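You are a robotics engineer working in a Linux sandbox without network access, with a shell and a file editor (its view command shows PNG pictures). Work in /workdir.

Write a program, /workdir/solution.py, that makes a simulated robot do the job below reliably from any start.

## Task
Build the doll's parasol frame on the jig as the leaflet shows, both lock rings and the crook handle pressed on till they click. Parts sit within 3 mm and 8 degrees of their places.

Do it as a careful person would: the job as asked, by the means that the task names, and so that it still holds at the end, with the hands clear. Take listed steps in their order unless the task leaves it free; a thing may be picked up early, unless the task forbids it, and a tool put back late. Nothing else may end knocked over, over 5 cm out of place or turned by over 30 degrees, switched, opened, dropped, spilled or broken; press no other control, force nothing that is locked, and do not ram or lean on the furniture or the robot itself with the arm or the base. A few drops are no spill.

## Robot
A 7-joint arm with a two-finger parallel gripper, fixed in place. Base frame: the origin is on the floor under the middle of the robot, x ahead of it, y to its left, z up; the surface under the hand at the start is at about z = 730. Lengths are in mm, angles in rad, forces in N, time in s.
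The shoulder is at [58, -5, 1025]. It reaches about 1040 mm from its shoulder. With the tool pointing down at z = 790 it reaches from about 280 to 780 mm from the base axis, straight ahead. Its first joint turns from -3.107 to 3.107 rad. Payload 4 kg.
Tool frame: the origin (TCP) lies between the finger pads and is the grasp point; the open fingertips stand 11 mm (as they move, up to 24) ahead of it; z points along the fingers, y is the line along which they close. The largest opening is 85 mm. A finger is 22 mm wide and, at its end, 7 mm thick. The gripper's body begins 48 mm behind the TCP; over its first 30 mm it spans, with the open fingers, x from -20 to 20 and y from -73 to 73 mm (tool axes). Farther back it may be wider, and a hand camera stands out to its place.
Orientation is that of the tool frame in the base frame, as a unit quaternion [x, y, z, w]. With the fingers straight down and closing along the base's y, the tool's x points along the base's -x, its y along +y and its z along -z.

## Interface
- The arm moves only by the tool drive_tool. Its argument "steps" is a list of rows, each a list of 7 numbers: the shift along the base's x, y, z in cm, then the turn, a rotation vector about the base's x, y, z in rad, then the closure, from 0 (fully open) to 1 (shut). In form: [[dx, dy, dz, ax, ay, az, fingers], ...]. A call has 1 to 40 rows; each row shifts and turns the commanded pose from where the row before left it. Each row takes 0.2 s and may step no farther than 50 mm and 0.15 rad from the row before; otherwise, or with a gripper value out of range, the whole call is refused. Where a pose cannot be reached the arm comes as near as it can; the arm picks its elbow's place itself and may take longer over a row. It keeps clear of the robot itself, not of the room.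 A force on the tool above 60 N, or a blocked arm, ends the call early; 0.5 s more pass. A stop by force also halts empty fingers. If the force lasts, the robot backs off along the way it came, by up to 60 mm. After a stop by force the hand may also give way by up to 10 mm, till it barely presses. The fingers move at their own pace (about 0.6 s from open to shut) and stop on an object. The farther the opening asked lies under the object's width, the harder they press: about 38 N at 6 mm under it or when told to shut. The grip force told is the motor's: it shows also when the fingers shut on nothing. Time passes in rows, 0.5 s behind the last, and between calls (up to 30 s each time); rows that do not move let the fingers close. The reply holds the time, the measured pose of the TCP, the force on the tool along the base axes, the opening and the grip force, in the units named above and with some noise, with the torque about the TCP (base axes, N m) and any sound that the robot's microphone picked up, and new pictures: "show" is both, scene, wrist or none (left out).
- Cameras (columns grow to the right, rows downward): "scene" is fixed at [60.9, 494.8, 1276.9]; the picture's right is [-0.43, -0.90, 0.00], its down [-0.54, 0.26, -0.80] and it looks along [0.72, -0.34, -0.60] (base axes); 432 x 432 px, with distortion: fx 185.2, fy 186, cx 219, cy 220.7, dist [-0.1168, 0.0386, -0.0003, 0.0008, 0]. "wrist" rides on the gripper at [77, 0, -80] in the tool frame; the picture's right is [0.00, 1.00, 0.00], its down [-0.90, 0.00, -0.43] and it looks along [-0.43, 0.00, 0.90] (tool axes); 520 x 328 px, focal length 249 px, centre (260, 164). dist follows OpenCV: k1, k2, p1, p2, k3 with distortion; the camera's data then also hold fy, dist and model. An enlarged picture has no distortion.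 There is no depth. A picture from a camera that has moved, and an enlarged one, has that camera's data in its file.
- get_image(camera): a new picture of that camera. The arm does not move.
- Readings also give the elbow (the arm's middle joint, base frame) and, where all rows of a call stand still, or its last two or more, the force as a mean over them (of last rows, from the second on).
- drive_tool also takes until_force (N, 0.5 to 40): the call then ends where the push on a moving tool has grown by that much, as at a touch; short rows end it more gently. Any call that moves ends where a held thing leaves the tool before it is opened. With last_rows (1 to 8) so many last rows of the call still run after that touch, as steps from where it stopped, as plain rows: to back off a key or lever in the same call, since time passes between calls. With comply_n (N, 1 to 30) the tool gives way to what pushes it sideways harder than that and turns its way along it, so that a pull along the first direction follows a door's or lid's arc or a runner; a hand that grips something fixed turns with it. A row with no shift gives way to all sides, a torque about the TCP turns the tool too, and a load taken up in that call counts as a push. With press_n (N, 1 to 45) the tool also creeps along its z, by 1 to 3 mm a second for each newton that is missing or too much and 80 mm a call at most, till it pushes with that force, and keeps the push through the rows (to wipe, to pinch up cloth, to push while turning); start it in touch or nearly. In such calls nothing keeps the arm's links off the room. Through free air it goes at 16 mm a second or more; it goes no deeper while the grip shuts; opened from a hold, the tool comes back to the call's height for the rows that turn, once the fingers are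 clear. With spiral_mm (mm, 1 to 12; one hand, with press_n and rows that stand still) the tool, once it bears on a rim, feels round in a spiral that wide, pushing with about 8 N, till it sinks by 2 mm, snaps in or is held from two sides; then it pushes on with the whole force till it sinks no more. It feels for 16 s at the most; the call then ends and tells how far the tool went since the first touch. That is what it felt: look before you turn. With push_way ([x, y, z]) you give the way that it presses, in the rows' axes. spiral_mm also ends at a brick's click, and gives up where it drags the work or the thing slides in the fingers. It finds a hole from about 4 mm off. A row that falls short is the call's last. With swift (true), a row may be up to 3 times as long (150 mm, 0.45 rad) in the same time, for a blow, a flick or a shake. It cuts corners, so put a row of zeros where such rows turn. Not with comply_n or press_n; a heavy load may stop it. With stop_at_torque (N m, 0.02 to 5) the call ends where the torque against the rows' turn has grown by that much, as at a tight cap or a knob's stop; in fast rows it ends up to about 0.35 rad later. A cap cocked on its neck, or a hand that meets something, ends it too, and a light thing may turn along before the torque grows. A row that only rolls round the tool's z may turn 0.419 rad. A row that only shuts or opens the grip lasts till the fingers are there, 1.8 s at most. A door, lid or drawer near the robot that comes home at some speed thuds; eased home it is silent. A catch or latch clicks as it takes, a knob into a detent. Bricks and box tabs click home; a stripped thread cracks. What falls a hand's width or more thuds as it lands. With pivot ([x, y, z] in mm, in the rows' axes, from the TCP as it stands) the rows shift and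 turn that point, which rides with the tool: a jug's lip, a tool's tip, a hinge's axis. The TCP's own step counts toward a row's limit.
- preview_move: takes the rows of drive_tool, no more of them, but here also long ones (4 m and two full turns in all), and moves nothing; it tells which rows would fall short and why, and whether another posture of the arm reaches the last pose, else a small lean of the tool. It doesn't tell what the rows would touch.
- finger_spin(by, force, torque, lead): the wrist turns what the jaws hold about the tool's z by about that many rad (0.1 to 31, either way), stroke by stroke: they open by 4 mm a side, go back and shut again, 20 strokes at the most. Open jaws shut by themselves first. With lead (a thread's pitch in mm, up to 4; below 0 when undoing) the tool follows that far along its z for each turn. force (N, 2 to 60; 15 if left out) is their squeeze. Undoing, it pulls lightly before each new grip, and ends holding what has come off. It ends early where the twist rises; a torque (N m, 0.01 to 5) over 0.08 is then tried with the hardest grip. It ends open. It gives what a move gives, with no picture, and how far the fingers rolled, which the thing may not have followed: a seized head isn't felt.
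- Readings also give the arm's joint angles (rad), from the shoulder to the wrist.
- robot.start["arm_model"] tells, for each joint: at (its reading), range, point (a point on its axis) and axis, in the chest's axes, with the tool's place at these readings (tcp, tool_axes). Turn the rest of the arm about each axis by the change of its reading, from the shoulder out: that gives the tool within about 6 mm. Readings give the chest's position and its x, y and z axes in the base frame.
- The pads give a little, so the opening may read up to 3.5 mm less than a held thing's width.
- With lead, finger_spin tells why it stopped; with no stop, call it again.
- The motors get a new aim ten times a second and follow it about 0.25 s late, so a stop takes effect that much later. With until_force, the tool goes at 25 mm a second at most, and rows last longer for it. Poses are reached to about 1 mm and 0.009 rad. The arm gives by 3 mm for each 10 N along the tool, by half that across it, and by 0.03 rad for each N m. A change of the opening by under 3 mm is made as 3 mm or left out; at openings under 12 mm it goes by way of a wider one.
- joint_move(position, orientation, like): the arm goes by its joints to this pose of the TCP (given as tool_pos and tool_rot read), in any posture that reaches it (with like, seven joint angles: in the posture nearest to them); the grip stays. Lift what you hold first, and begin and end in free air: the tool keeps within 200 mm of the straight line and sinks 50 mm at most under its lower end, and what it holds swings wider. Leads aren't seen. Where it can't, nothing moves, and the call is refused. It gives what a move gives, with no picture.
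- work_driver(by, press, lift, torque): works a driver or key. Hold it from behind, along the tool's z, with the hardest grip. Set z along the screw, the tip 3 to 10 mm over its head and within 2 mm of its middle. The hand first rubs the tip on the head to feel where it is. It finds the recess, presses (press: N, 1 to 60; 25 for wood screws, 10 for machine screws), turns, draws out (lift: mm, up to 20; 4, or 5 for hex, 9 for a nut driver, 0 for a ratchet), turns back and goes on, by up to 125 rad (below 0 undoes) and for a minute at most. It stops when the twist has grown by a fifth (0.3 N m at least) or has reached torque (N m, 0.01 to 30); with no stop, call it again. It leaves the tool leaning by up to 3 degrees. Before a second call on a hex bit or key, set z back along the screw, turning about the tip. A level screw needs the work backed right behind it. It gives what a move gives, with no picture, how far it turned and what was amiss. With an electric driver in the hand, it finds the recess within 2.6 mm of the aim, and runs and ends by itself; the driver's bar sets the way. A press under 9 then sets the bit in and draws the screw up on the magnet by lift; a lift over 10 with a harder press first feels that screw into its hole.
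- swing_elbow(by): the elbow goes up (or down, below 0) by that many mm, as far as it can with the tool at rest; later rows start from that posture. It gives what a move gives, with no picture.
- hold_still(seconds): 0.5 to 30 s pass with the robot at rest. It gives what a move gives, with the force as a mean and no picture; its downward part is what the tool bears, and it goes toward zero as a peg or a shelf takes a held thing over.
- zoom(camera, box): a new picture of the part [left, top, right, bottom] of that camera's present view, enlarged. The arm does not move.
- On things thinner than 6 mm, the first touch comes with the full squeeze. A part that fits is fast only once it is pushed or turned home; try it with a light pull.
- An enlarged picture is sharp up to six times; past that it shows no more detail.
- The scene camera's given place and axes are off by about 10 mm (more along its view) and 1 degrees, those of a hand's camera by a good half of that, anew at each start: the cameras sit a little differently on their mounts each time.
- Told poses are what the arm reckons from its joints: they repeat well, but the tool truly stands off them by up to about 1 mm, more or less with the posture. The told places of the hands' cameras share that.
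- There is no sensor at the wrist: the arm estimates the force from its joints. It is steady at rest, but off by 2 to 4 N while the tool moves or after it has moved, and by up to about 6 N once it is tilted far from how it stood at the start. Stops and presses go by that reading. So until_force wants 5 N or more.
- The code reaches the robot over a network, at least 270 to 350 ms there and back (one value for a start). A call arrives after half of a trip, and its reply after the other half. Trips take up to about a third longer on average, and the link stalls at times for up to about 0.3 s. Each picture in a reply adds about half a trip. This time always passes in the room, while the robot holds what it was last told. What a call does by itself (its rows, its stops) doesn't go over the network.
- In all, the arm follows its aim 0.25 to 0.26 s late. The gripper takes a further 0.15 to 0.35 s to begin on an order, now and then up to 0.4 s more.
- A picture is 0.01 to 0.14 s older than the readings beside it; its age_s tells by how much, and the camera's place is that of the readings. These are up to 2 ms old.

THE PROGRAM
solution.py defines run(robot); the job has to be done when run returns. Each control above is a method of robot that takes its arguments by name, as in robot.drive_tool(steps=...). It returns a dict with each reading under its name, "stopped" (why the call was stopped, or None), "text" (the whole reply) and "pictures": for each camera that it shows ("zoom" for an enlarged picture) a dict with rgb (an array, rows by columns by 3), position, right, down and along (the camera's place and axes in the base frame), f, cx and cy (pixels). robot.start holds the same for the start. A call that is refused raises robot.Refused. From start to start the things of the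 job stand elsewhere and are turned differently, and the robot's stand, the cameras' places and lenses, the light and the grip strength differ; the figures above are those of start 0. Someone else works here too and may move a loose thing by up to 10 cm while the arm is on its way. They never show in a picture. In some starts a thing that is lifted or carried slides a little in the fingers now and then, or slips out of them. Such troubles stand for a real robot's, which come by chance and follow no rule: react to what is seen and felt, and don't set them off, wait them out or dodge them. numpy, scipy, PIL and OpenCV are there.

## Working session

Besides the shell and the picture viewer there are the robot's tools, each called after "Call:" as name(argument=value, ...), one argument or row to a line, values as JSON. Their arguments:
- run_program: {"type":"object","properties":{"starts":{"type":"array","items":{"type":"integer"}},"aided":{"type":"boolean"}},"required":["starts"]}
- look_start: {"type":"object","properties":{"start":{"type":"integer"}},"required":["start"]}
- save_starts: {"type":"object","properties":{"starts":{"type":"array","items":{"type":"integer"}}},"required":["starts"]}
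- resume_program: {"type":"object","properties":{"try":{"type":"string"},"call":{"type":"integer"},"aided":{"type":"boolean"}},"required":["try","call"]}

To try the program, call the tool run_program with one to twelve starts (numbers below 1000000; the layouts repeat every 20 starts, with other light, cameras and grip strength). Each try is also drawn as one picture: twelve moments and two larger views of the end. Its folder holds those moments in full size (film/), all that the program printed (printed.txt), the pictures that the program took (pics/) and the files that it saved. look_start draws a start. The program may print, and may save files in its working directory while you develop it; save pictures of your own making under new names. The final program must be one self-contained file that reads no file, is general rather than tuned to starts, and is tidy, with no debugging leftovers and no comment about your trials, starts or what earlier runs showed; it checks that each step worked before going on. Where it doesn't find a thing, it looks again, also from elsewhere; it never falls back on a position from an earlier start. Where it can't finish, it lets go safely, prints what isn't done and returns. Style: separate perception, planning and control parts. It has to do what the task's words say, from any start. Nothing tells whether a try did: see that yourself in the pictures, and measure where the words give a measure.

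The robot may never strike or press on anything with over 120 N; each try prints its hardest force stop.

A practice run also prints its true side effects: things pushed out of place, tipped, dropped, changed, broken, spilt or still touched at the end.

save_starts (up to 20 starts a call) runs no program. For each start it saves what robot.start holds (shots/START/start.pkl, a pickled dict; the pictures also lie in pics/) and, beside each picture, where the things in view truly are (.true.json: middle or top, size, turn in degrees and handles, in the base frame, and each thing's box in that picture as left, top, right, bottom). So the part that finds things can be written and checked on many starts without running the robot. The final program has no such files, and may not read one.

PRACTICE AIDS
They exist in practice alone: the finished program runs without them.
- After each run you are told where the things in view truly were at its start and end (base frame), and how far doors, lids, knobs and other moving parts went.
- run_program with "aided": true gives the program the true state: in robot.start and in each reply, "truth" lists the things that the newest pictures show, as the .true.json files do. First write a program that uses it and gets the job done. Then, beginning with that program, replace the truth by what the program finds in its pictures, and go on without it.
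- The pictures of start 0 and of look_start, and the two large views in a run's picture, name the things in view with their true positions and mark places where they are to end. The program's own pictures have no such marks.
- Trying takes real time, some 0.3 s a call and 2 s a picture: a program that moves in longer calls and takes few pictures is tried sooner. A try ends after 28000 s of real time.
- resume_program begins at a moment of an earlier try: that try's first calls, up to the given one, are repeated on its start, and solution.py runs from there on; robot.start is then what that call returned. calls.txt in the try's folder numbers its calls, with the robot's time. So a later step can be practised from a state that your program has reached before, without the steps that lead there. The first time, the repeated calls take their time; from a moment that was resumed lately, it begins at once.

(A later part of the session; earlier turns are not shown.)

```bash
s=s.replace('''    worths = [worth * (apply(trial.pose, kind.shape.corners)[:, 2].min() > TABLE_Z - 3) for trial, worth in zip(trials, worths)]
    best = max(range(len(trials)), key=lambda k: worths[k] + 0.01 * trials[k].evidence)
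    return trials[best] if worths[best] > FOUND else None
''','''    sunk = [max(TABLE_Z - apply(trial.pose, kind.shape.corners)[:, 2].min(), 0) for trial in trials]
    best = max(range(len(trials)), key=lambda k: worths[k] + 0.01 * trials[k].evidence - 0.02 * sunk[k] ** 2)
    trials[best].pose = raised(trials[best].pose, sunk[best])
    return trials[best] if worths[best] > FOUND and sunk[best] < 3 else None
''')
open(p,'w').write(s)

p='src/50_arm.py'; s=open(p).read()
s=s.replace('''        self.mount = Body(None, NOMINAL_MOUNT.copy())
''','''        self.lens = Lens()
''')
s=s.replace('''        self._note(robot.start)
        self.aim = self.pose
''','''        self._note(robot.start)
        self.aim = self.pose
        self.lens.note(self.pose, robot.start["pictures"]["wrist"])
''')
s=s.replace('''            off, askew = gap(self.pose, last)
            if self.reply["stopped"] or off > 12 or askew > 0.06:
                self.aim = self.pose
                return self.reply["stopped"] or "fell short"
''','''            if self.reply["stopped"] or "out of reach" in self.reply["text"]:
                self.aim = self.pose
                return self.reply["stopped"] or "out of reach"
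''')
s=s.replace('''        view = View(reply["pictures"]["wrist" if box is None else "zoom"], self.mount, self.opening)
''','''        picture = reply["pictures"]["wrist" if box is None else "zoom"]
        self.lens.note(self.pose, picture)
        view = View(picture, self.lens, self.opening)
''')
s=s.replace("inverse(self.aim @ self.mount.pose)","inverse(self.aim @ self.lens.told @ self.lens.pose)")
open(p,'w').write(s)

p='src/55_scout.py'; s=open(p).read()
s=s.replace('''        self.chart = None

''','''        self.chart = None
        self.done = {}

''',1)
s=s.replace('''            views.append(self.arm.picture())
        self.chart''','''            views.append(self.arm.picture())
        self.arm.lens.balance(views)
        self.chart''')
s=s.replace("self.jig.slack, mount_slack = (6, 6, 0, 0, 0, 0.04), [5, 5, 5, 0.01, 0.01, 0.01]","self.jig.slack, lens_slack = (6, 6, 0, 0, 0, 0.04), [6, 6, 10, 0.012, 0.012, 0.012]").replace("mount_slack","lens_slack")
s=s.replace('''        self.chart = Chart(self.chart.views + views, np.array([300.0, 200.0]), 850, 5)
''','''        return views
''')
s=s.replace('''        self.chart.views.append(view)
''','''        return view
''')
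s=s.replace('''        self.chart = Chart(views, np.array([300.0, 200.0]), 850, 5)
''','''        self.chart = Chart(views, *WORKSPACE)
''')
s=s.replace('''        self.calibrate()
        for fixture in (BOARD, RACK):
            self.measure(fixture, fixture.holds)
''','''        views = self.calibrate()
        for fixture in (BOARD, RACK):
            views.append(self.measure(fixture))
''')
s=s.replace("def measure(self, fixture, load):","def measure(self, fixture):").replace("for kind, place in load:","for kind, place in fixture.holds:")
s=s.replace('''        self.find_missing(fresh=True)
''','''        self.chart = Chart(self.chart.views + views, *WORKSPACE)
        self.search(self.chart, 2)
        self.find_missing()
''')
s=s.replace('''STRETCHER: 6}
''','''STRETCHER: 6}
WORKSPACE = (np.array([300.0, 200.0]), 850, 5)
SEATED_SLACK = (1, 1, 1.5, 0.02, 0.02, 0.06)
''')
s=s.replace('''    def look_round(self, points, distance, elevations, margin=6.0):
        """Views of the points from different sides."""
        views, middle = [], np.atleast_2d(points).mean(0)
        for elevation in elevations:
            taken = [bearing(view.eye - middle) for view in views]
            views.append(self.look(points, distance, elevation * DEG, avoid=taken, margin=margin))
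        return views
''','''    def look_round(self, points, distance, elevations, margin, shunned=()):
        """Views of the points from different sides, and if possible not from the shunned ones."""
        views, middle = [], np.atleast_2d(points).mean(0)
        for elevation in elevations:
            taken = [bearing(view.eye - middle) for view in views]
            views.append(self.look(points, distance, elevation * DEG, avoid=[*taken, *shunned], margin=margin))
        return views
''')
a=s.index('    def find_missing(')
s=s[:a]+'''    def forget(self, part):
        self.parts.remove(part)
        self.done = {step: other for step, other in self.done.items() if other is not part}

    def find_missing(self, near=None):
        """Finds the parts whose places aren't known: first round a given place, then all over the table."""
        if near is not None and self.missing():
            near = np.r_[near[:2], TABLE_Z + 30]
            views = self.look_round(near, 270, (70, 66, 66), 300)
            self.review(views)
            self.search(Chart(views, near, 260, 3), 2, near)
        for attempt in range(3):
            if self.missing():
                self.overview(attempt + 1)
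                self.search(self.chart, 2 + attempt, near)

    def search(self, chart, tries, near=None):
        """Looks closely at the places where the chart shows the colours of missing parts."""
        for kind in self.missing():
            known = self.parts + [body for fixture, body in self.fixtures.items() if fixture is LEAFLET]
            masks = [view.uncovered(known) * self.chart.table_in(view) for view in chart.views]
            spots = chart.spots(kind, masks)
            if near is not None:
                spots.sort(key=lambda spot: -spot[0] / (1 + (norm(spot[1][:2] - near[:2]) / 300) ** 2))
            for _, place in spots[:tries]:
                if self.identify(kind, find_bar(kind, chart.views, masks, place) if isinstance(kind, Rod) else place[None]):
                    break

    def identify(self, kind, points):
        """Looks closely at a place or a rod's two ends; if such a part lies there, it is added to the known ones."""
        try:
            if isinstance(kind, Rod):
                ends = [bearing(points[0] - points[1]), bearing(points[1] - points[0])]
                views = self.look_round(points, 150 + 0.6 * kind.radius, (60, 60), 18, ends)
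            else:
                views = self.look_round(points, 150 + 1.5 * kind.radius, (70, 64), 1.3 * kind.radius + 22)
        except Setback:
            return False
        part = locate(kind, views, points.mean(0), self.things())
        if part is None or any(other.kind is kind and apart(kind, part.pose, other.pose) < 3 for other in self.parts):
            return False
        self.parts.append(part)
        return True

    def unsecured(self):
        """The parts that a knock may shift: the loose ones, and the rods that no lock ring holds yet."""
        rings = sum(step.kind is RING for step in self.done)
        return [part for part in self.parts if part not in self.done.values() or part.kind in (RIB, STRETCHER)[rings:]]

    def shows(self, views, part, pose):
        """Whether the views show the part in this pose. Also gives the pose in which it fits them best."""
        seen = Part(part.shape, pose, slack_for(part.kind, SEATED_SLACK), kind=part.kind)
        return judge(seen, views, self.things(part), 2) > SEEN and apart(part.kind, seen.pose, pose) < 4, seen.pose

    def review(self, views):
        """Forgets the unsecured parts that the views should show, but don't, where they are thought to be."""
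        for part in self.unsecured():
            points = apply(part.pose, part.kind.paint[0][1])
            good = [view for view in views if view.scale_at(part.middle) > 0.7
                    and np.mean(view.frames(view.project(points)) & ~view.hidden(points, self.things(part))) > 0.6]
            if good and not self.shows(good, part, part.pose)[0]:
                self.forget(part)
'''
open(p,'w').write(s)
E
cat > src/60_job.py <<'E'


# ======================================================================================
# Control: taking and placing parts
# ======================================================================================

LOCAL_SLACK = (0.5, 0.5, 0.3, 0, 0, 0)
TOUCH = 8.0
ARM_STIFFNESS = 1.8
REST_HEIGHT = 25.0


class Handler(Scout):
    """Takes parts, measures how they sit in the hand, and sets them down."""

    def __init__(self, arm):
        super().__init__(arm)
        self.grip = None
        self.last_seen = None

    def lose(self, part, reason):
        """Forgets where the part is."""
        self.last_seen = apply(self.arm.pose @ part.pose if part.in_hand else part.pose, part.kind.middle)
        self.forget(part)
        return Setback(f"the {part.kind.name} {reason}")

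    def check_hold(self):
        if self.held and self.arm.opening < max(self.grip.width - 4, 0.5 * self.grip.width):
            raise self.lose(self.held, "slipped out of the fingers")

    def take(self, part, way, lift=HOVER):
        arm, grip = self.arm, way.grip
        arm.ask_opening(grip.opening)
        self.travel(way.path)
        part.pose, part.slack = way.pose, sliding_slack(part, way.pose[2, :3], 2, 0.07)
        if judge(part, [arm.picture(apply(part.pose, part.shape.corners))], self.things(), 3) < SEEN:
            raise self.lose(part, "isn't where it was")
        hover, tool = approach(part.pose @ grip.pose)
        arm.move(hover, 10)
        if arm.drive(along([hover, tool], 5)[1:] + [tool], until_force=TOUCH):
            if gap(arm.pose, tool)[0] > 2:
                raise self.lose(part, "or something near it was in the fingers' way")
        arm.set_opening(0)
        grip = min(filter(None, (grip, grip.settled)), key=lambda option: abs(option.width - arm.opening))
        if abs(arm.opening - grip.width + 0.3) > 1.1 + 0.04 * grip.width:
            arm.set_opening(way.grip.opening)
            raise self.lose(part, "doesn't sit in the fingers as it should")
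        part.pose, part.in_hand, self.grip = inverse(grip.pose), True, grip
        arm.move(raised(arm.aim, lift), 10)

    def sight(self, marks=()):
        """Measures how the part sits in the hand. Returns how far the jig now seems to stand off its known pose."""
        part, things = self.held, self.things()
        view = self.arm.picture(np.vstack([apply(self.arm.aim @ part.pose, part.shape.corners), *marks]), 4)
        scale, spin = view.scale_at(view.tool[:3, 3]), [0, 0, 0, 0, 0, 0.1 * (part.kind.turns > 1)]
        slid = Body(part.shape, part.pose, sliding_slack(part, part.pose[1, :3], 4, 0.15) + spin, True)
        part.slack = sliding_slack(part, part.pose[1, :3], 0.5, 0.005, 0.3) + spin
        pads = shift(z=fingertip(self.grip.width) - 4)
        for slides in (((0, 0, 0), (4, 0, 0), (-4, 0, 0), (0, 5, 0), (0, -4, 0)),
                       itertools.product((-8, 0, 8), (0, 5, 10), (-0.35, -0.17, 0, 0.17, 0.35))):
            if slid.score < 0.45:
                best_fit([view], slid, [shift(x, 0, z) @ pads @ turn_y(angle) @ inverse(pads) @ part.pose
                                        for x, z, angle in slides], things, 2.5 * scale)
        fit([view], [part], things, 0.8 * scale)
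        if slid.score > part.score + 0.05:
            part.pose = slid.pose
        jig = Body(JIG.shape, self.jig.pose, LOCAL_SLACK)
        fit([view], [part, jig], self.things(self.jig), 1.2 * scale)
        return jig.pose @ inverse(self.jig.pose)

    def way_down(self, poses, height):
        """How to lower the held part, as it now sits in the hand, into one of the poses."""
        grip = Grip(inverse(self.held.pose), self.grip.width, 0, self.grip.play)
        return way_to_leave(poses, height, grip, Obstacles(self.things()), self.arm.joints)

    def lower(self, tool, tight=(), past=2.0):
        """Goes straight down past a tool pose until it feels a touch. Returns how high above the pose it ended."""
        heights = [self.arm.aim[2, 3] - tool[2, 3]]
        self.arm.move(raised(tool, heights[0]), 10)
        self.check_hold()
        while heights[-1] > -past:
            slow = any(-2 < heights[-1] - level < 6 for level in (*tight, 0))
            heights.append(max(heights[-1] - (1.3 if slow else 5), -past))
        self.arm.drive([raised(tool, height) for height in heights[1:]], until_force=TOUCH)
        self.check_hold()
        return self.arm.pose[2, 3] - tool[2, 3]

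    def release(self, tool, pose):
        """Opens the fingers at this tool pose, where the part has the given pose, and draws them off."""
        part = self.held
        self.arm.drive(along([self.arm.aim, tool], 5)[1:] + [tool])
        self.arm.set_opening(self.grip.opening)
        part.pose, part.in_hand = pose, False

    def withdraw(self):
        self.arm.move(approach(self.arm.aim)[0], 15)

    def resting_places(self, part):
        return resting_places(part.kind, self.chart, self.fixtures, self.things(part))

    def set_down(self, preferred=()):
        """Sets the held part down where it can be taken anew, and sees how it has come to lie."""
        part = self.held
        for poses, _ in itertools.chain(preferred, self.resting_places(part)):
            way = self.way_down(poses, REST_HEIGHT)
            if way:
                break
        else:
            self.let_go()
            raise Setback(f"the {part.kind.name} had no good place to rest")
        self.travel(way.path)
        self.sight()
        tool = way.pose @ inverse(part.pose)
        self.release(raised(tool, max(self.lower(tool), 0)), way.pose)
        self.withdraw()
        if min(tilt_of(way.pose @ twin) for twin in part.kind.twins) > 5 * DEG:
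            setback = self.lose(part, "isn't where it was set down")
            marks = [[0, 0, 0], [part.kind.tip, 0, 0]] if isinstance(part.kind, Rod) else [part.kind.middle]
            if not self.identify(part.kind, apply(way.pose, marks)):
                raise setback

    def let_go(self):
        """Lays whatever the fingers hold on the bare table."""
        arm = self.arm
        spots = free_spots(self.chart, self.things(), self.jig.pose[:3, 3], 60)
        tools = [level_pose(spot + 28 * UP, 0) @ tool_axes(side) for spot in spots for side in np.arange(4) * np.pi / 2]
        tool = min(tools, key=lambda tool: easiest_posture(tool, arm.joints)[0])
        self.travel([raised(tool, 90), tool])
        arm.drive(along([arm.aim, tool], 4)[1:], until_force=TOUCH)
        arm.set_opening(arm.opening + 15)
        self.last_seen = arm.pose[:3, 3]
        if self.held:
            self.forget(self.held)
        self.withdraw()


# ======================================================================================
# The job
# ======================================================================================

ATTEMPTS = 8
DITHER = ((0, 0), (0, 0), (0, 1), (0, -1), (1, 0), (-1, 0))


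@dataclass(eq=False)
class Step:
    """A part's place on the jig: how high above it the part is lined up, at which heights its way down
    gets tight, and whether it must be pressed home till it clicks."""
    kind: Kind
    place: np.ndarray
    height: float
    tight: tuple = ()
    clicks: bool = False


def on_stick(kind, z, tight=(), clicks=False, gap_above=7.0):
    return Step(kind, shift(z=z), STICK_TOP + gap_above - z, tuple(level - z for level in tight), clicks)


def spokes(kind, z, slope):
    return [Step(kind, turn_z(k * SIXTH) @ shift(PIN_RADIUS, 0, z) @ turn_y(slope), 22.0, (7,)) for k in range(6)]


LEAFLET_STEPS = [
    on_stick(NOTCH, 34, (200, 170)),
    *spokes(RIB, 44.5, 0.3 * DEG),
    on_stick(RING, 48.5, (58,), clicks=True),
    on_stick(SLEEVE, 58, (200, 170)),
    on_stick(RUNNER, 80, (200, 170)),
    *spokes(STRETCHER, 90.5, 28 * DEG),
    on_stick(RING, 94.5, (124,), clicks=True),
    on_stick(CUP, 160, (190,)),
    on_stick(COLLAR, 173, (200,), gap_above=14),
    on_stick(CROOK, 184, (200,), clicks=True, gap_above=20),
]


class Builder(Handler):
    """Works through the leaflet's steps."""

    @property
    def left(self):
        return [step for step in LEAFLET_STEPS if step not in self.done]

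    def loose(self, kind):
        parts = [part for part in self.parts if part.kind is kind and part not in self.done.values()]
        return sorted(parts, key=lambda part: norm(part.middle[:2] - SHOULDER[:2]))

    def goal_of(self, step):
        """The step's place in the base frame; a rod's pin follows its hub's slot."""
        goal = self.jig.pose @ step.place
        if not isinstance(step.kind, Rod):
            return goal
        hub = next(part for part in self.done.values() if part.kind is (NOTCH if step.kind is RIB else RUNNER))
        aside = PIN_RADIUS * wrap(yaw_of(hub.pose) - yaw_of(goal), SIXTH)
        return goal @ shift(y=aside) @ turn_z(-aside / (118 if step.kind is RIB else 84))

    def fetch(self, step):
        """Takes a part for the step with a grip that lets it be put in its place, by way of other grips if need be."""
        goals = [self.goal_of(step) @ twin for twin in step.kind.twins]
        for _ in range(5):
            pickups = [Pickup(part, self.things(part), self.arm.joints) for part in self.loose(step.kind)]
            if not pickups:
                raise Setback(f"no {step.kind.name} is to be seen")
            for pickup in pickups:
                way = pickup.way_to(goals, step.height, lambda grip: grip.settled is None)
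                if way:
                    return self.take(pickup.part, way)
                if self.shift_for_new_grip(pickup):
                    break
            else:
                raise self.lose(pickups[0].part, "lies where it can't be gripped")
        raise Setback(f"no good grip on the {step.kind.name} was found")

    def shift_for_new_grip(self, pickup):
        for poses, suits in self.resting_places(pickup.part):
            way = pickup.way_to(poses, REST_HEIGHT, suits)
            if way:
                self.take(pickup.part, way)
                self.set_down([(poses, suits)])
                return True
        return False

    def put(self, step):
        """Lines the held part up over its place and seats it there."""
        part, goal = self.held, self.goal_of(step)
        marks = circle(140, 40, 6) if isinstance(step.kind, Rod) else circle(6, STICK_TOP - 12, 4)
        for dither in DITHER:
            way = self.way_down([goal @ twin for twin in part.kind.twins], step.height)
            if way is None:
                break
            self.travel(way.path)
            offset = self.sight([apply(self.jig.pose, marks)])
            tool = offset @ way.pose @ shift(*dither) @ inverse(part.pose)
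            off, askew = gap(tool, way.path[1])
            if off < 4 and askew < 3 * DEG:
                if self.seat(step, tool, way.pose):
                    return self.check_place(step, offset)
                self.arm.move(raised(tool, step.height), 10)
        self.set_down()
        raise Setback(f"the {part.kind.name} wouldn't go into its place")

    def seat(self, step, tool, pose):
        """Lowers the held part into its place, presses it home if it has to click, and lets it go there."""
        part = self.held
        self.arm.sounds.clear()
        above = self.lower(tool, step.tight)
        if not (above < 7 and self.press(tool) if step.clicks else above < 2.5):
            return False
        self.release(tool, pose)
        self.done[step] = part
        self.withdraw()
        return True

    def press(self, tool):
        """Pushes down, harder each time, until there is a click or the part sits as low as it would after one."""
        arm = self.arm
        for force in (27, 34, 40):
            if not arm.clicked:
                arm.drive([raised(tool, -depth) for depth in np.arange(1, force / ARM_STIFFNESS + 3, 1.5)], until_force=force)
                arm.drive(along([arm.aim, tool], 5)[1:] + [tool])
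        if not arm.clicked:
            self.check_hold()
        return arm.clicked or (arm.pose[2, 3] < tool[2, 3] + 0.8 and arm.reply["force"][2] < 3)

    def check_place(self, step, offset):
        part = self.done[step]
        there, pose = self.shows([self.arm.picture(apply(part.pose, part.shape.corners))], part, offset @ part.pose)
        if not there and not step.clicks:
            raise self.lose(part, "didn't stay in its place")
        if part.kind.turns > 1:
            part.pose = part.pose @ turn_z(wrap(yaw_of(pose) - yaw_of(part.pose)))

    def finish_in_place(self, step):
        """Sees whether a part for the step has got to its place already, and presses it home if it has to click."""
        goal = self.goal_of(step)
        for part in self.loose(step.kind):
            if not step.clicks and apart(part.kind, part.pose, goal) < 3:
                self.done[step] = part
            elif step.clicks and apart(part.kind, part.pose, goal) < 12:
                way = Pickup(part, self.things(part), self.arm.joints).way_to([part.pose @ twin for twin in part.kind.twins], 0)
                if way:
                    self.take(part, way, lift=0)
                    pose = min((goal @ twin for twin in part.kind.twins), key=lambda pose: gap(pose, way.pose)[1])
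                    self.seat(step, pose @ way.grip.pose, pose)

    def inspect(self):
        """Makes sure that the rods which a lock ring is about to hold are all in their places."""
        self.review(self.look_round(apply(self.jig.pose, [0, 0, 50]), 260, (68, 68), 150))
        if self.missing():
            self.last_seen = self.jig.pose[:3, 3]
            raise Setback(f"a {self.missing()[0].name} is out of its place")

    def advance(self):
        """Does the first step that isn't done."""
        step = self.left[0]
        if not self.held and step.kind is RING:
            self.inspect()
        if not self.held:
            self.finish_in_place(step)
        if step not in self.done:
            if not self.held:
                self.fetch(step)
            self.put(step)

    def recover(self):
        """Gets clear after a setback, and finds what has gone missing."""
        arm = self.arm
        with contextlib.suppress(Setback):
            self.check_hold()
        arm.move(raised(arm.aim, 30), 10)
        if self.parts and not self.held:
            if arm.asked_opening == 0 and arm.opening > 1.5:
                self.let_go()
            self.find_missing(self.last_seen)

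    def persist(self, action):
        """Does something; after a setback, recovers and tries it again."""
        for attempt in range(ATTEMPTS):
            try:
                if attempt:
                    self.recover()
                return action()
            except Setback as setback:
                reason = setback
                print(f"Setback: {reason}")
        raise Impasse(reason)

    def build(self):
        self.persist(self.survey)
        for _ in range(2 * len(LEAFLET_STEPS)):
            if self.left:
                self.persist(self.advance)

    def stand_clear(self):
        """Empties the hand and takes it away from all things."""
        with contextlib.suppress(Setback):
            self.check_hold()
        with contextlib.suppress(Setback):
            if self.held:
                self.let_go()
        with contextlib.suppress(Setback):
            self.arm.move(raised(self.arm.aim, 60))


def run(robot):
    builder = Builder(Arm(robot))
    try:
        builder.build()
    except (Impasse, robot.Refused) as reason:
        print(f"Stopped: {reason}")
    builder.stand_clear()
    print("Not done: " + ", ".join(step.kind.name for step in builder.left) if builder.left else "The frame is built.")
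E
sed -i 's/^import functools/import contextlib\nimport functools/' src/00_geometry.py
cat > dev/hooks.py <<'E'


# ---------------- dev hooks ----------------
import pickle, time, re, sys
np.set_printoptions(precision=2, suppress=True, linewidth=200)
_log = open('log.txt', 'a', buffering=1)
def dlog(*a): _log.write(' '.join(map(str, a)) + '\n')
def D6(a, b): return twist_between(a, b) * [1, 1, 1, 57.3, 57.3, 57.3]
class Spy:
    def __init__(s, robot): s._r = robot; s.n = 0; s.t = 0; s.truth = None
    def __getattr__(s, name):
        f = getattr(s._r, name)
        if name in ('start', 'Refused'): return f
        def g(**kw):
            r = f(**kw); s.n += 1
            s.truth = r.get('truth')
            if 'tool_pos' in r:
                known = ('time', 'tool_pos', 'tool_rot', 'force', 'moment', 'width', 'gripper_force', 'joint angles', 'elbow', 'chest', 'stopped in')
                extra = [l for l in r['text'].split('\n') if l and not l.startswith(known) and not l.startswith(('truth', 'joints allow', 'mean force'))]
                st = kw.get('steps'); s.t = r['time']
                top = ' up%.0f' % (10 * np.cumsum(np.array(st)[:, 2]).max()) if st else ''
                dlog('  #%d %.1fs %s%s%s %s pos %s F %s w %.1f %s %s' % (s.n, r['time'], name, len(st) if st else '', top, {k: v for k, v in kw.items() if k not in ('steps', 'position', 'orientation', 'like')} or '', np.array(r['tool_pos']), np.array(r['force']), r['width'], (r['stopped'] or '').split(';')[0], ' | '.join(extra)[:200]))
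            return r
        return g
_fit = fit; _nfit = [0]
def _name(b):
    if getattr(b, 'kind', None): return b.kind.name.replace(' ', '')
    return {id(f.shape): f.name.replace(' ', '') for f in [*FIXTURES, *KIT]}.get(id(b.shape), 'body')
def _draw(v, bodies, others):
    im = (255 * (v.rgb[..., ::-1] / 255.) ** 0.75).astype(np.uint8).copy()
    for b in bodies:
        pts, px, n = v.edge_samples(b, [*bodies, *others], 4)
        if not len(pts): continue
        w, s = v.steps(px, n, 3); ok = (s * np.exp(-0.5 * w ** 2)).max(1) > 0.3
        for p, o in zip(np.round(px).astype(int), ok): im[p[1], p[0]] = (0, 255, 0) if o else (255, 0, 255)
    return im
def _save(views, bodies, others, caller):
    for k, v in enumerate(views):
        cv2.imwrite('f%03d%s_%s_%s.jpg' % (_nfit[0], 'abcdefghijklmnop'[k] if len(views) > 1 else '', caller, _name(bodies[0])), _draw(v, bodies, [o for o in others if o not in bodies]), [1, 92])
def fit(views, bodies, others=(), *a, **kw):
    caller = sys._getframe(1).f_code.co_name
    before = [b.pose for b in bodies]; out = _fit(views, bodies, others, *a, **kw)
    if caller in ('best_fit', 'judge') or (caller == 'sight' and len(bodies) == 1): return out
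    _nfit[0] += 1
    dlog('fit%d %s' % (_nfit[0], caller), *['%s %.2f d %s' % (_name(b), b.score, D6(p, b.pose)) for b, p in zip(bodies, before)])
    if caller == 'sight': dlog('    in hand off grip', D6(inverse(BUILDER[0].grip.pose), bodies[0].pose))
    if kw.get('lens_slack') is not None: dlog('  lens', D6(np.eye(4), views[0].lens.pose), 'told', D6(NOMINAL_MOUNT, views[0].lens.told))
    _save(views, bodies, others, caller)
    return out
_judge = judge; _trials = []
def judge(part, views, others, reach):
    caller = sys._getframe(1).f_code.co_name; before = part.pose
    w = _judge(part, views, others, reach)
    if caller == 'locate': _trials.append((w, part)); return w
    if caller == 'shows': caller = sys._getframe(2).f_code.co_name
    _nfit[0] += 1
    dlog('fit%d %s %s worth %.2f edge %.2f d %s' % (_nfit[0], caller, _name(part), w, part.score, D6(before, part.pose)))
    if caller != 'review' or w < 0.7: _save(views, [part], others, caller)
    return w
_locate = locate
def locate(kind, views, place, others):
    _trials.clear(); t = time.process_time(); p = _locate(kind, views, place, others); _nfit[0] += 1
    _trials.sort(key=lambda t: -t[0]); b = p or _trials[0][1]
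    dlog('fit%d locate %s %s mid %s up %s cpu %.1f |' % (_nfit[0], kind.name, 'FOUND' if p else 'none', b.middle, b.pose[2, :3], time.process_time() - t), *['%.2f/%.2f/%.0f%s' % (w, t.score, apart(kind, t.pose, b.pose), '*' * (t is p)) for w, t in _trials[:6]])
    _save(views, [b], others, 'locate')
    return p
_best_fit = best_fit
def best_fit(views, body, poses, others, reach):
    caller = sys._getframe(1).f_code.co_name
    T = _best_fit(views, body, poses, others, reach)
    dlog('  best %s %s %.2f d %s |' % (caller, _name(body), body.score, D6(poses[len(poses) // 2 if len(poses) > 9 else 0], body.pose)), *['%.2f' % t.score for t in T[:6]])
    return T
_picture = Arm.picture; _npic = [0]
def _pic(self, *a, **kw):
    aim = self.aim; v = _picture(self, *a, **kw); _npic[0] += 1
    dlog('  pic%d #%d zoom %.1f view-aim %s q %s' % (_npic[0], self.robot.n, v.focal / 249.1, v.tool[:3, 3] - aim[:3, 3], self.joints))
    B = BUILDER[0]; done = {id(p): LEAFLET_STEPS.index(s) for s, p in B.done.items()}
    state = [(_name(b), b.pose, b.in_hand, done.get(id(b))) for b in [*B.fixtures.values(), *B.parts]]
    cam = v.told; L = self.lens
    pickle.dump(dict(png=cv2.imencode('.png', v.rgb)[1], f=v.focal, cx=v.centre[0], cy=v.centre[1], position=cam[:3, 3], right=cam[:3, 0], down=cam[:3, 1], along=cam[:3, 2], width=self.opening, lens=(L.pose, np.median(L.told_places, 0), L.table_tone), state=state, call=self.robot.n, truth=self.robot.truth, grip=B.grip and (B.grip.pose, B.grip.width, B.grip.play), asked=self.asked_opening), open('v%03d.pkl' % _npic[0], 'wb'))
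    return v
Arm.picture = _pic
BUILDER = [None]
_init = Builder.__init__
def _binit(self, arm):
    BUILDER[0] = self; arm.robot = Spy(arm.robot); _init(self, arm)
Builder.__init__ = _binit
def _wrap(cls, name, describe):
    f = getattr(cls, name)
    def g(self, *a, **kw):
        t = time.process_time(); d = describe(self, *a, **kw)
        if d is not None: dlog('>> %s %s' % (name, d))
        try: r = f(self, *a, **kw)
        except (Setback, Impasse) as e:
            if not hasattr(e, 'told'): e.told = dlog('!! %s: %s' % (name, e))
            raise
        if name in ('lower', 'press'): dlog('<< %s ended %.1f %s' % (name, r, self.arm.sounds))
        if name == 'advance': dlog('<< advance cpu %.1f' % (time.process_time() - t))
        return r
    setattr(cls, name, g)
def _grip(g): return 'w %.1f at %s z %s cost %.1f%s' % (g.width, g.pose[:3, 3].round(), g.pose[:3, 2], g.cost, ' askew' * bool(g.settled))
_wrap(Builder, 'advance', lambda s: '========== %d %s' % (LEAFLET_STEPS.index(s.left[0]), s.left[0].kind.name))
_wrap(Builder, 'take', lambda s, p, w, **k: '%s at %s up %s %s waycost %.1f' % (p.kind.name, p.middle.round(), p.pose[2, :3], _grip(w.grip), w.cost))
for _n in ('set_down', 'recover', 'overview', 'inspect', 'let_go'): _wrap(Builder, _n, lambda s, *a, **k: '')
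for _n in ('lower', 'press', 'put'): _wrap(Builder, _n, lambda s, *a, **k: None)
_wrap(Builder, 'release', lambda s, t, p: 'at %s up %s tool z %s' % (p[:3, 3].round(), p[2, :3], t[:3, 2]))
_wrap(Builder, 'identify', lambda s, k, p: '%s %s' % (k.name, p.round().tolist()))
_wrap(Builder, 'forget', lambda s, p: '%s %s' % (p.kind.name, p.middle.round()))
_print = print
def print(*a): dlog('PRINT', *a); _print(*[str(x)[:110] for x in a])
E
cat > dev/resume.py <<'E'


# ---------------- dev resume ----------------
import glob
_SH={f.name:f for f in FIXTURES}
_KI={k.name.replace(' ',''):k for k in KIT}
def _load(run,n):
    d=pickle.load(open('/workdir/runs/%s/v%03d.pkl'%(run,n),'rb')); d['rgb']=cv2.imdecode(d['png'],1); return d
def restore(robot,run,n,charts=11):
    d=_load(run,n)
    if 'wrist' not in robot.start.get('pictures',{}):
        robot.start.setdefault('pictures',{}).update(robot.get_image(camera='wrist')['pictures'])
    if 'tool_pos' not in robot.start or 'joint angles' not in robot.start:
        robot.start.update({k:v for k,v in robot.hold_still(seconds=0.5).items() if k!='pictures'})
    B=Builder(Arm(robot)); L=B.arm.lens; L.pose,L.told_places,L.table_tone=d['lens'][0],[d['lens'][1]]*15,d['lens'][2]
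    B.arm.asked_opening=d['asked']
    if d['grip']: B.grip=Grip(d['grip'][0],d['grip'][1],0,d['grip'][2])
    for a,p,h,pl in d['state']:
        if a in _SH: B.fixtures[_SH[a]]=Body(_SH[a].shape,p)
        else:
            B.parts.append(Part(_KI[a].shape,p,in_hand=h,kind=_KI[a]))
            if pl is not None: B.done[LEAFLET_STEPS[pl]]=B.parts[-1]
    B.chart=Chart([View(_load(run,k),L,85) for k in range(1,charts+1)],*WORKSPACE)
    B.survey=lambda:None
    return B
E
cat > dev/lg.sh <<'E'
#!/bin/bash
# lg.sh run [from] [to] : brief log
grep -v "^  pic\|^<< advance\|^  best" runs/$1/log.txt | grep -v "^  #" | sed 's/  */ /g; s/\[ /[/g' | cut -c1-${W:-170} | sed -n "${2:-1},${3:-999}p"
E
./build.sh dev/hooks.py && cat dev/p1.py
```

```text
2376 solution.py
from devlib import *
import time
v,W=load_pic('015_start4',40); q=np.array([0.32,1.19,-1.,1.41,1.1,1.78,0.08])
ring=min([p for p in W if getattr(p,'kind',None) is RING],key=lambda p:norm(p.middle-[448,204,752]))
start=v.tool.copy(); grip=[g for g in RING.grips if abs(np.arccos(-g.pose[2,2])/DEG-38)<1][0]
ring.pose=inverse(grip.pose); ring.in_hand=True
O=Obstacles([b for b in W if b is not ring]); jig=[b for b in W if b.shape is JIG.shape][0]; step=LEAFLET_STEPS[7]
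way=way_to_leave([jig.pose@step.place@t for t in RING.twins],step.height,grip,O,q); print(way.cost,way.joints,way.path[0][:3,3])
carried=hand_bodies(50)+[ring]; goal=way.path[0]
print('ends',O.room_on([start],carried),O.room_on([goal],carried),'least',work_strain(way.path))
for h in [0,goal[2,3],*(TABLE_Z+np.array([240,290,340]))]:
    C=[start,lifted(start,h),lifted(goal,h),goal]
    path=[p for a,b in zip(C,C[1:]) for p in stretch(a,b)]
    arr,ow=track(np.array([q]),path)
    print(h,[c[:3,3].round() for c in C],ow,arr,[round(O.room_on(stretch(a,b,14,False,False),carried),1) for a,b in zip(C,C[1:])],track(arr,through(way.path,60))[1])
```

```bash
cd /workdir && ls && wc -l src/*.py
```

```text
build.sh
dev
pics
runs
shots
solution.py
src
start0
   280 src/00_geometry.py
   367 src/10_models.py
   247 src/20_fitting.py
   250 src/30_finding.py
   268 src/40_motion.py
   192 src/45_handling.py
   112 src/50_arm.py
   197 src/55_scout.py
   353 src/60_job.py
  2266 total
```

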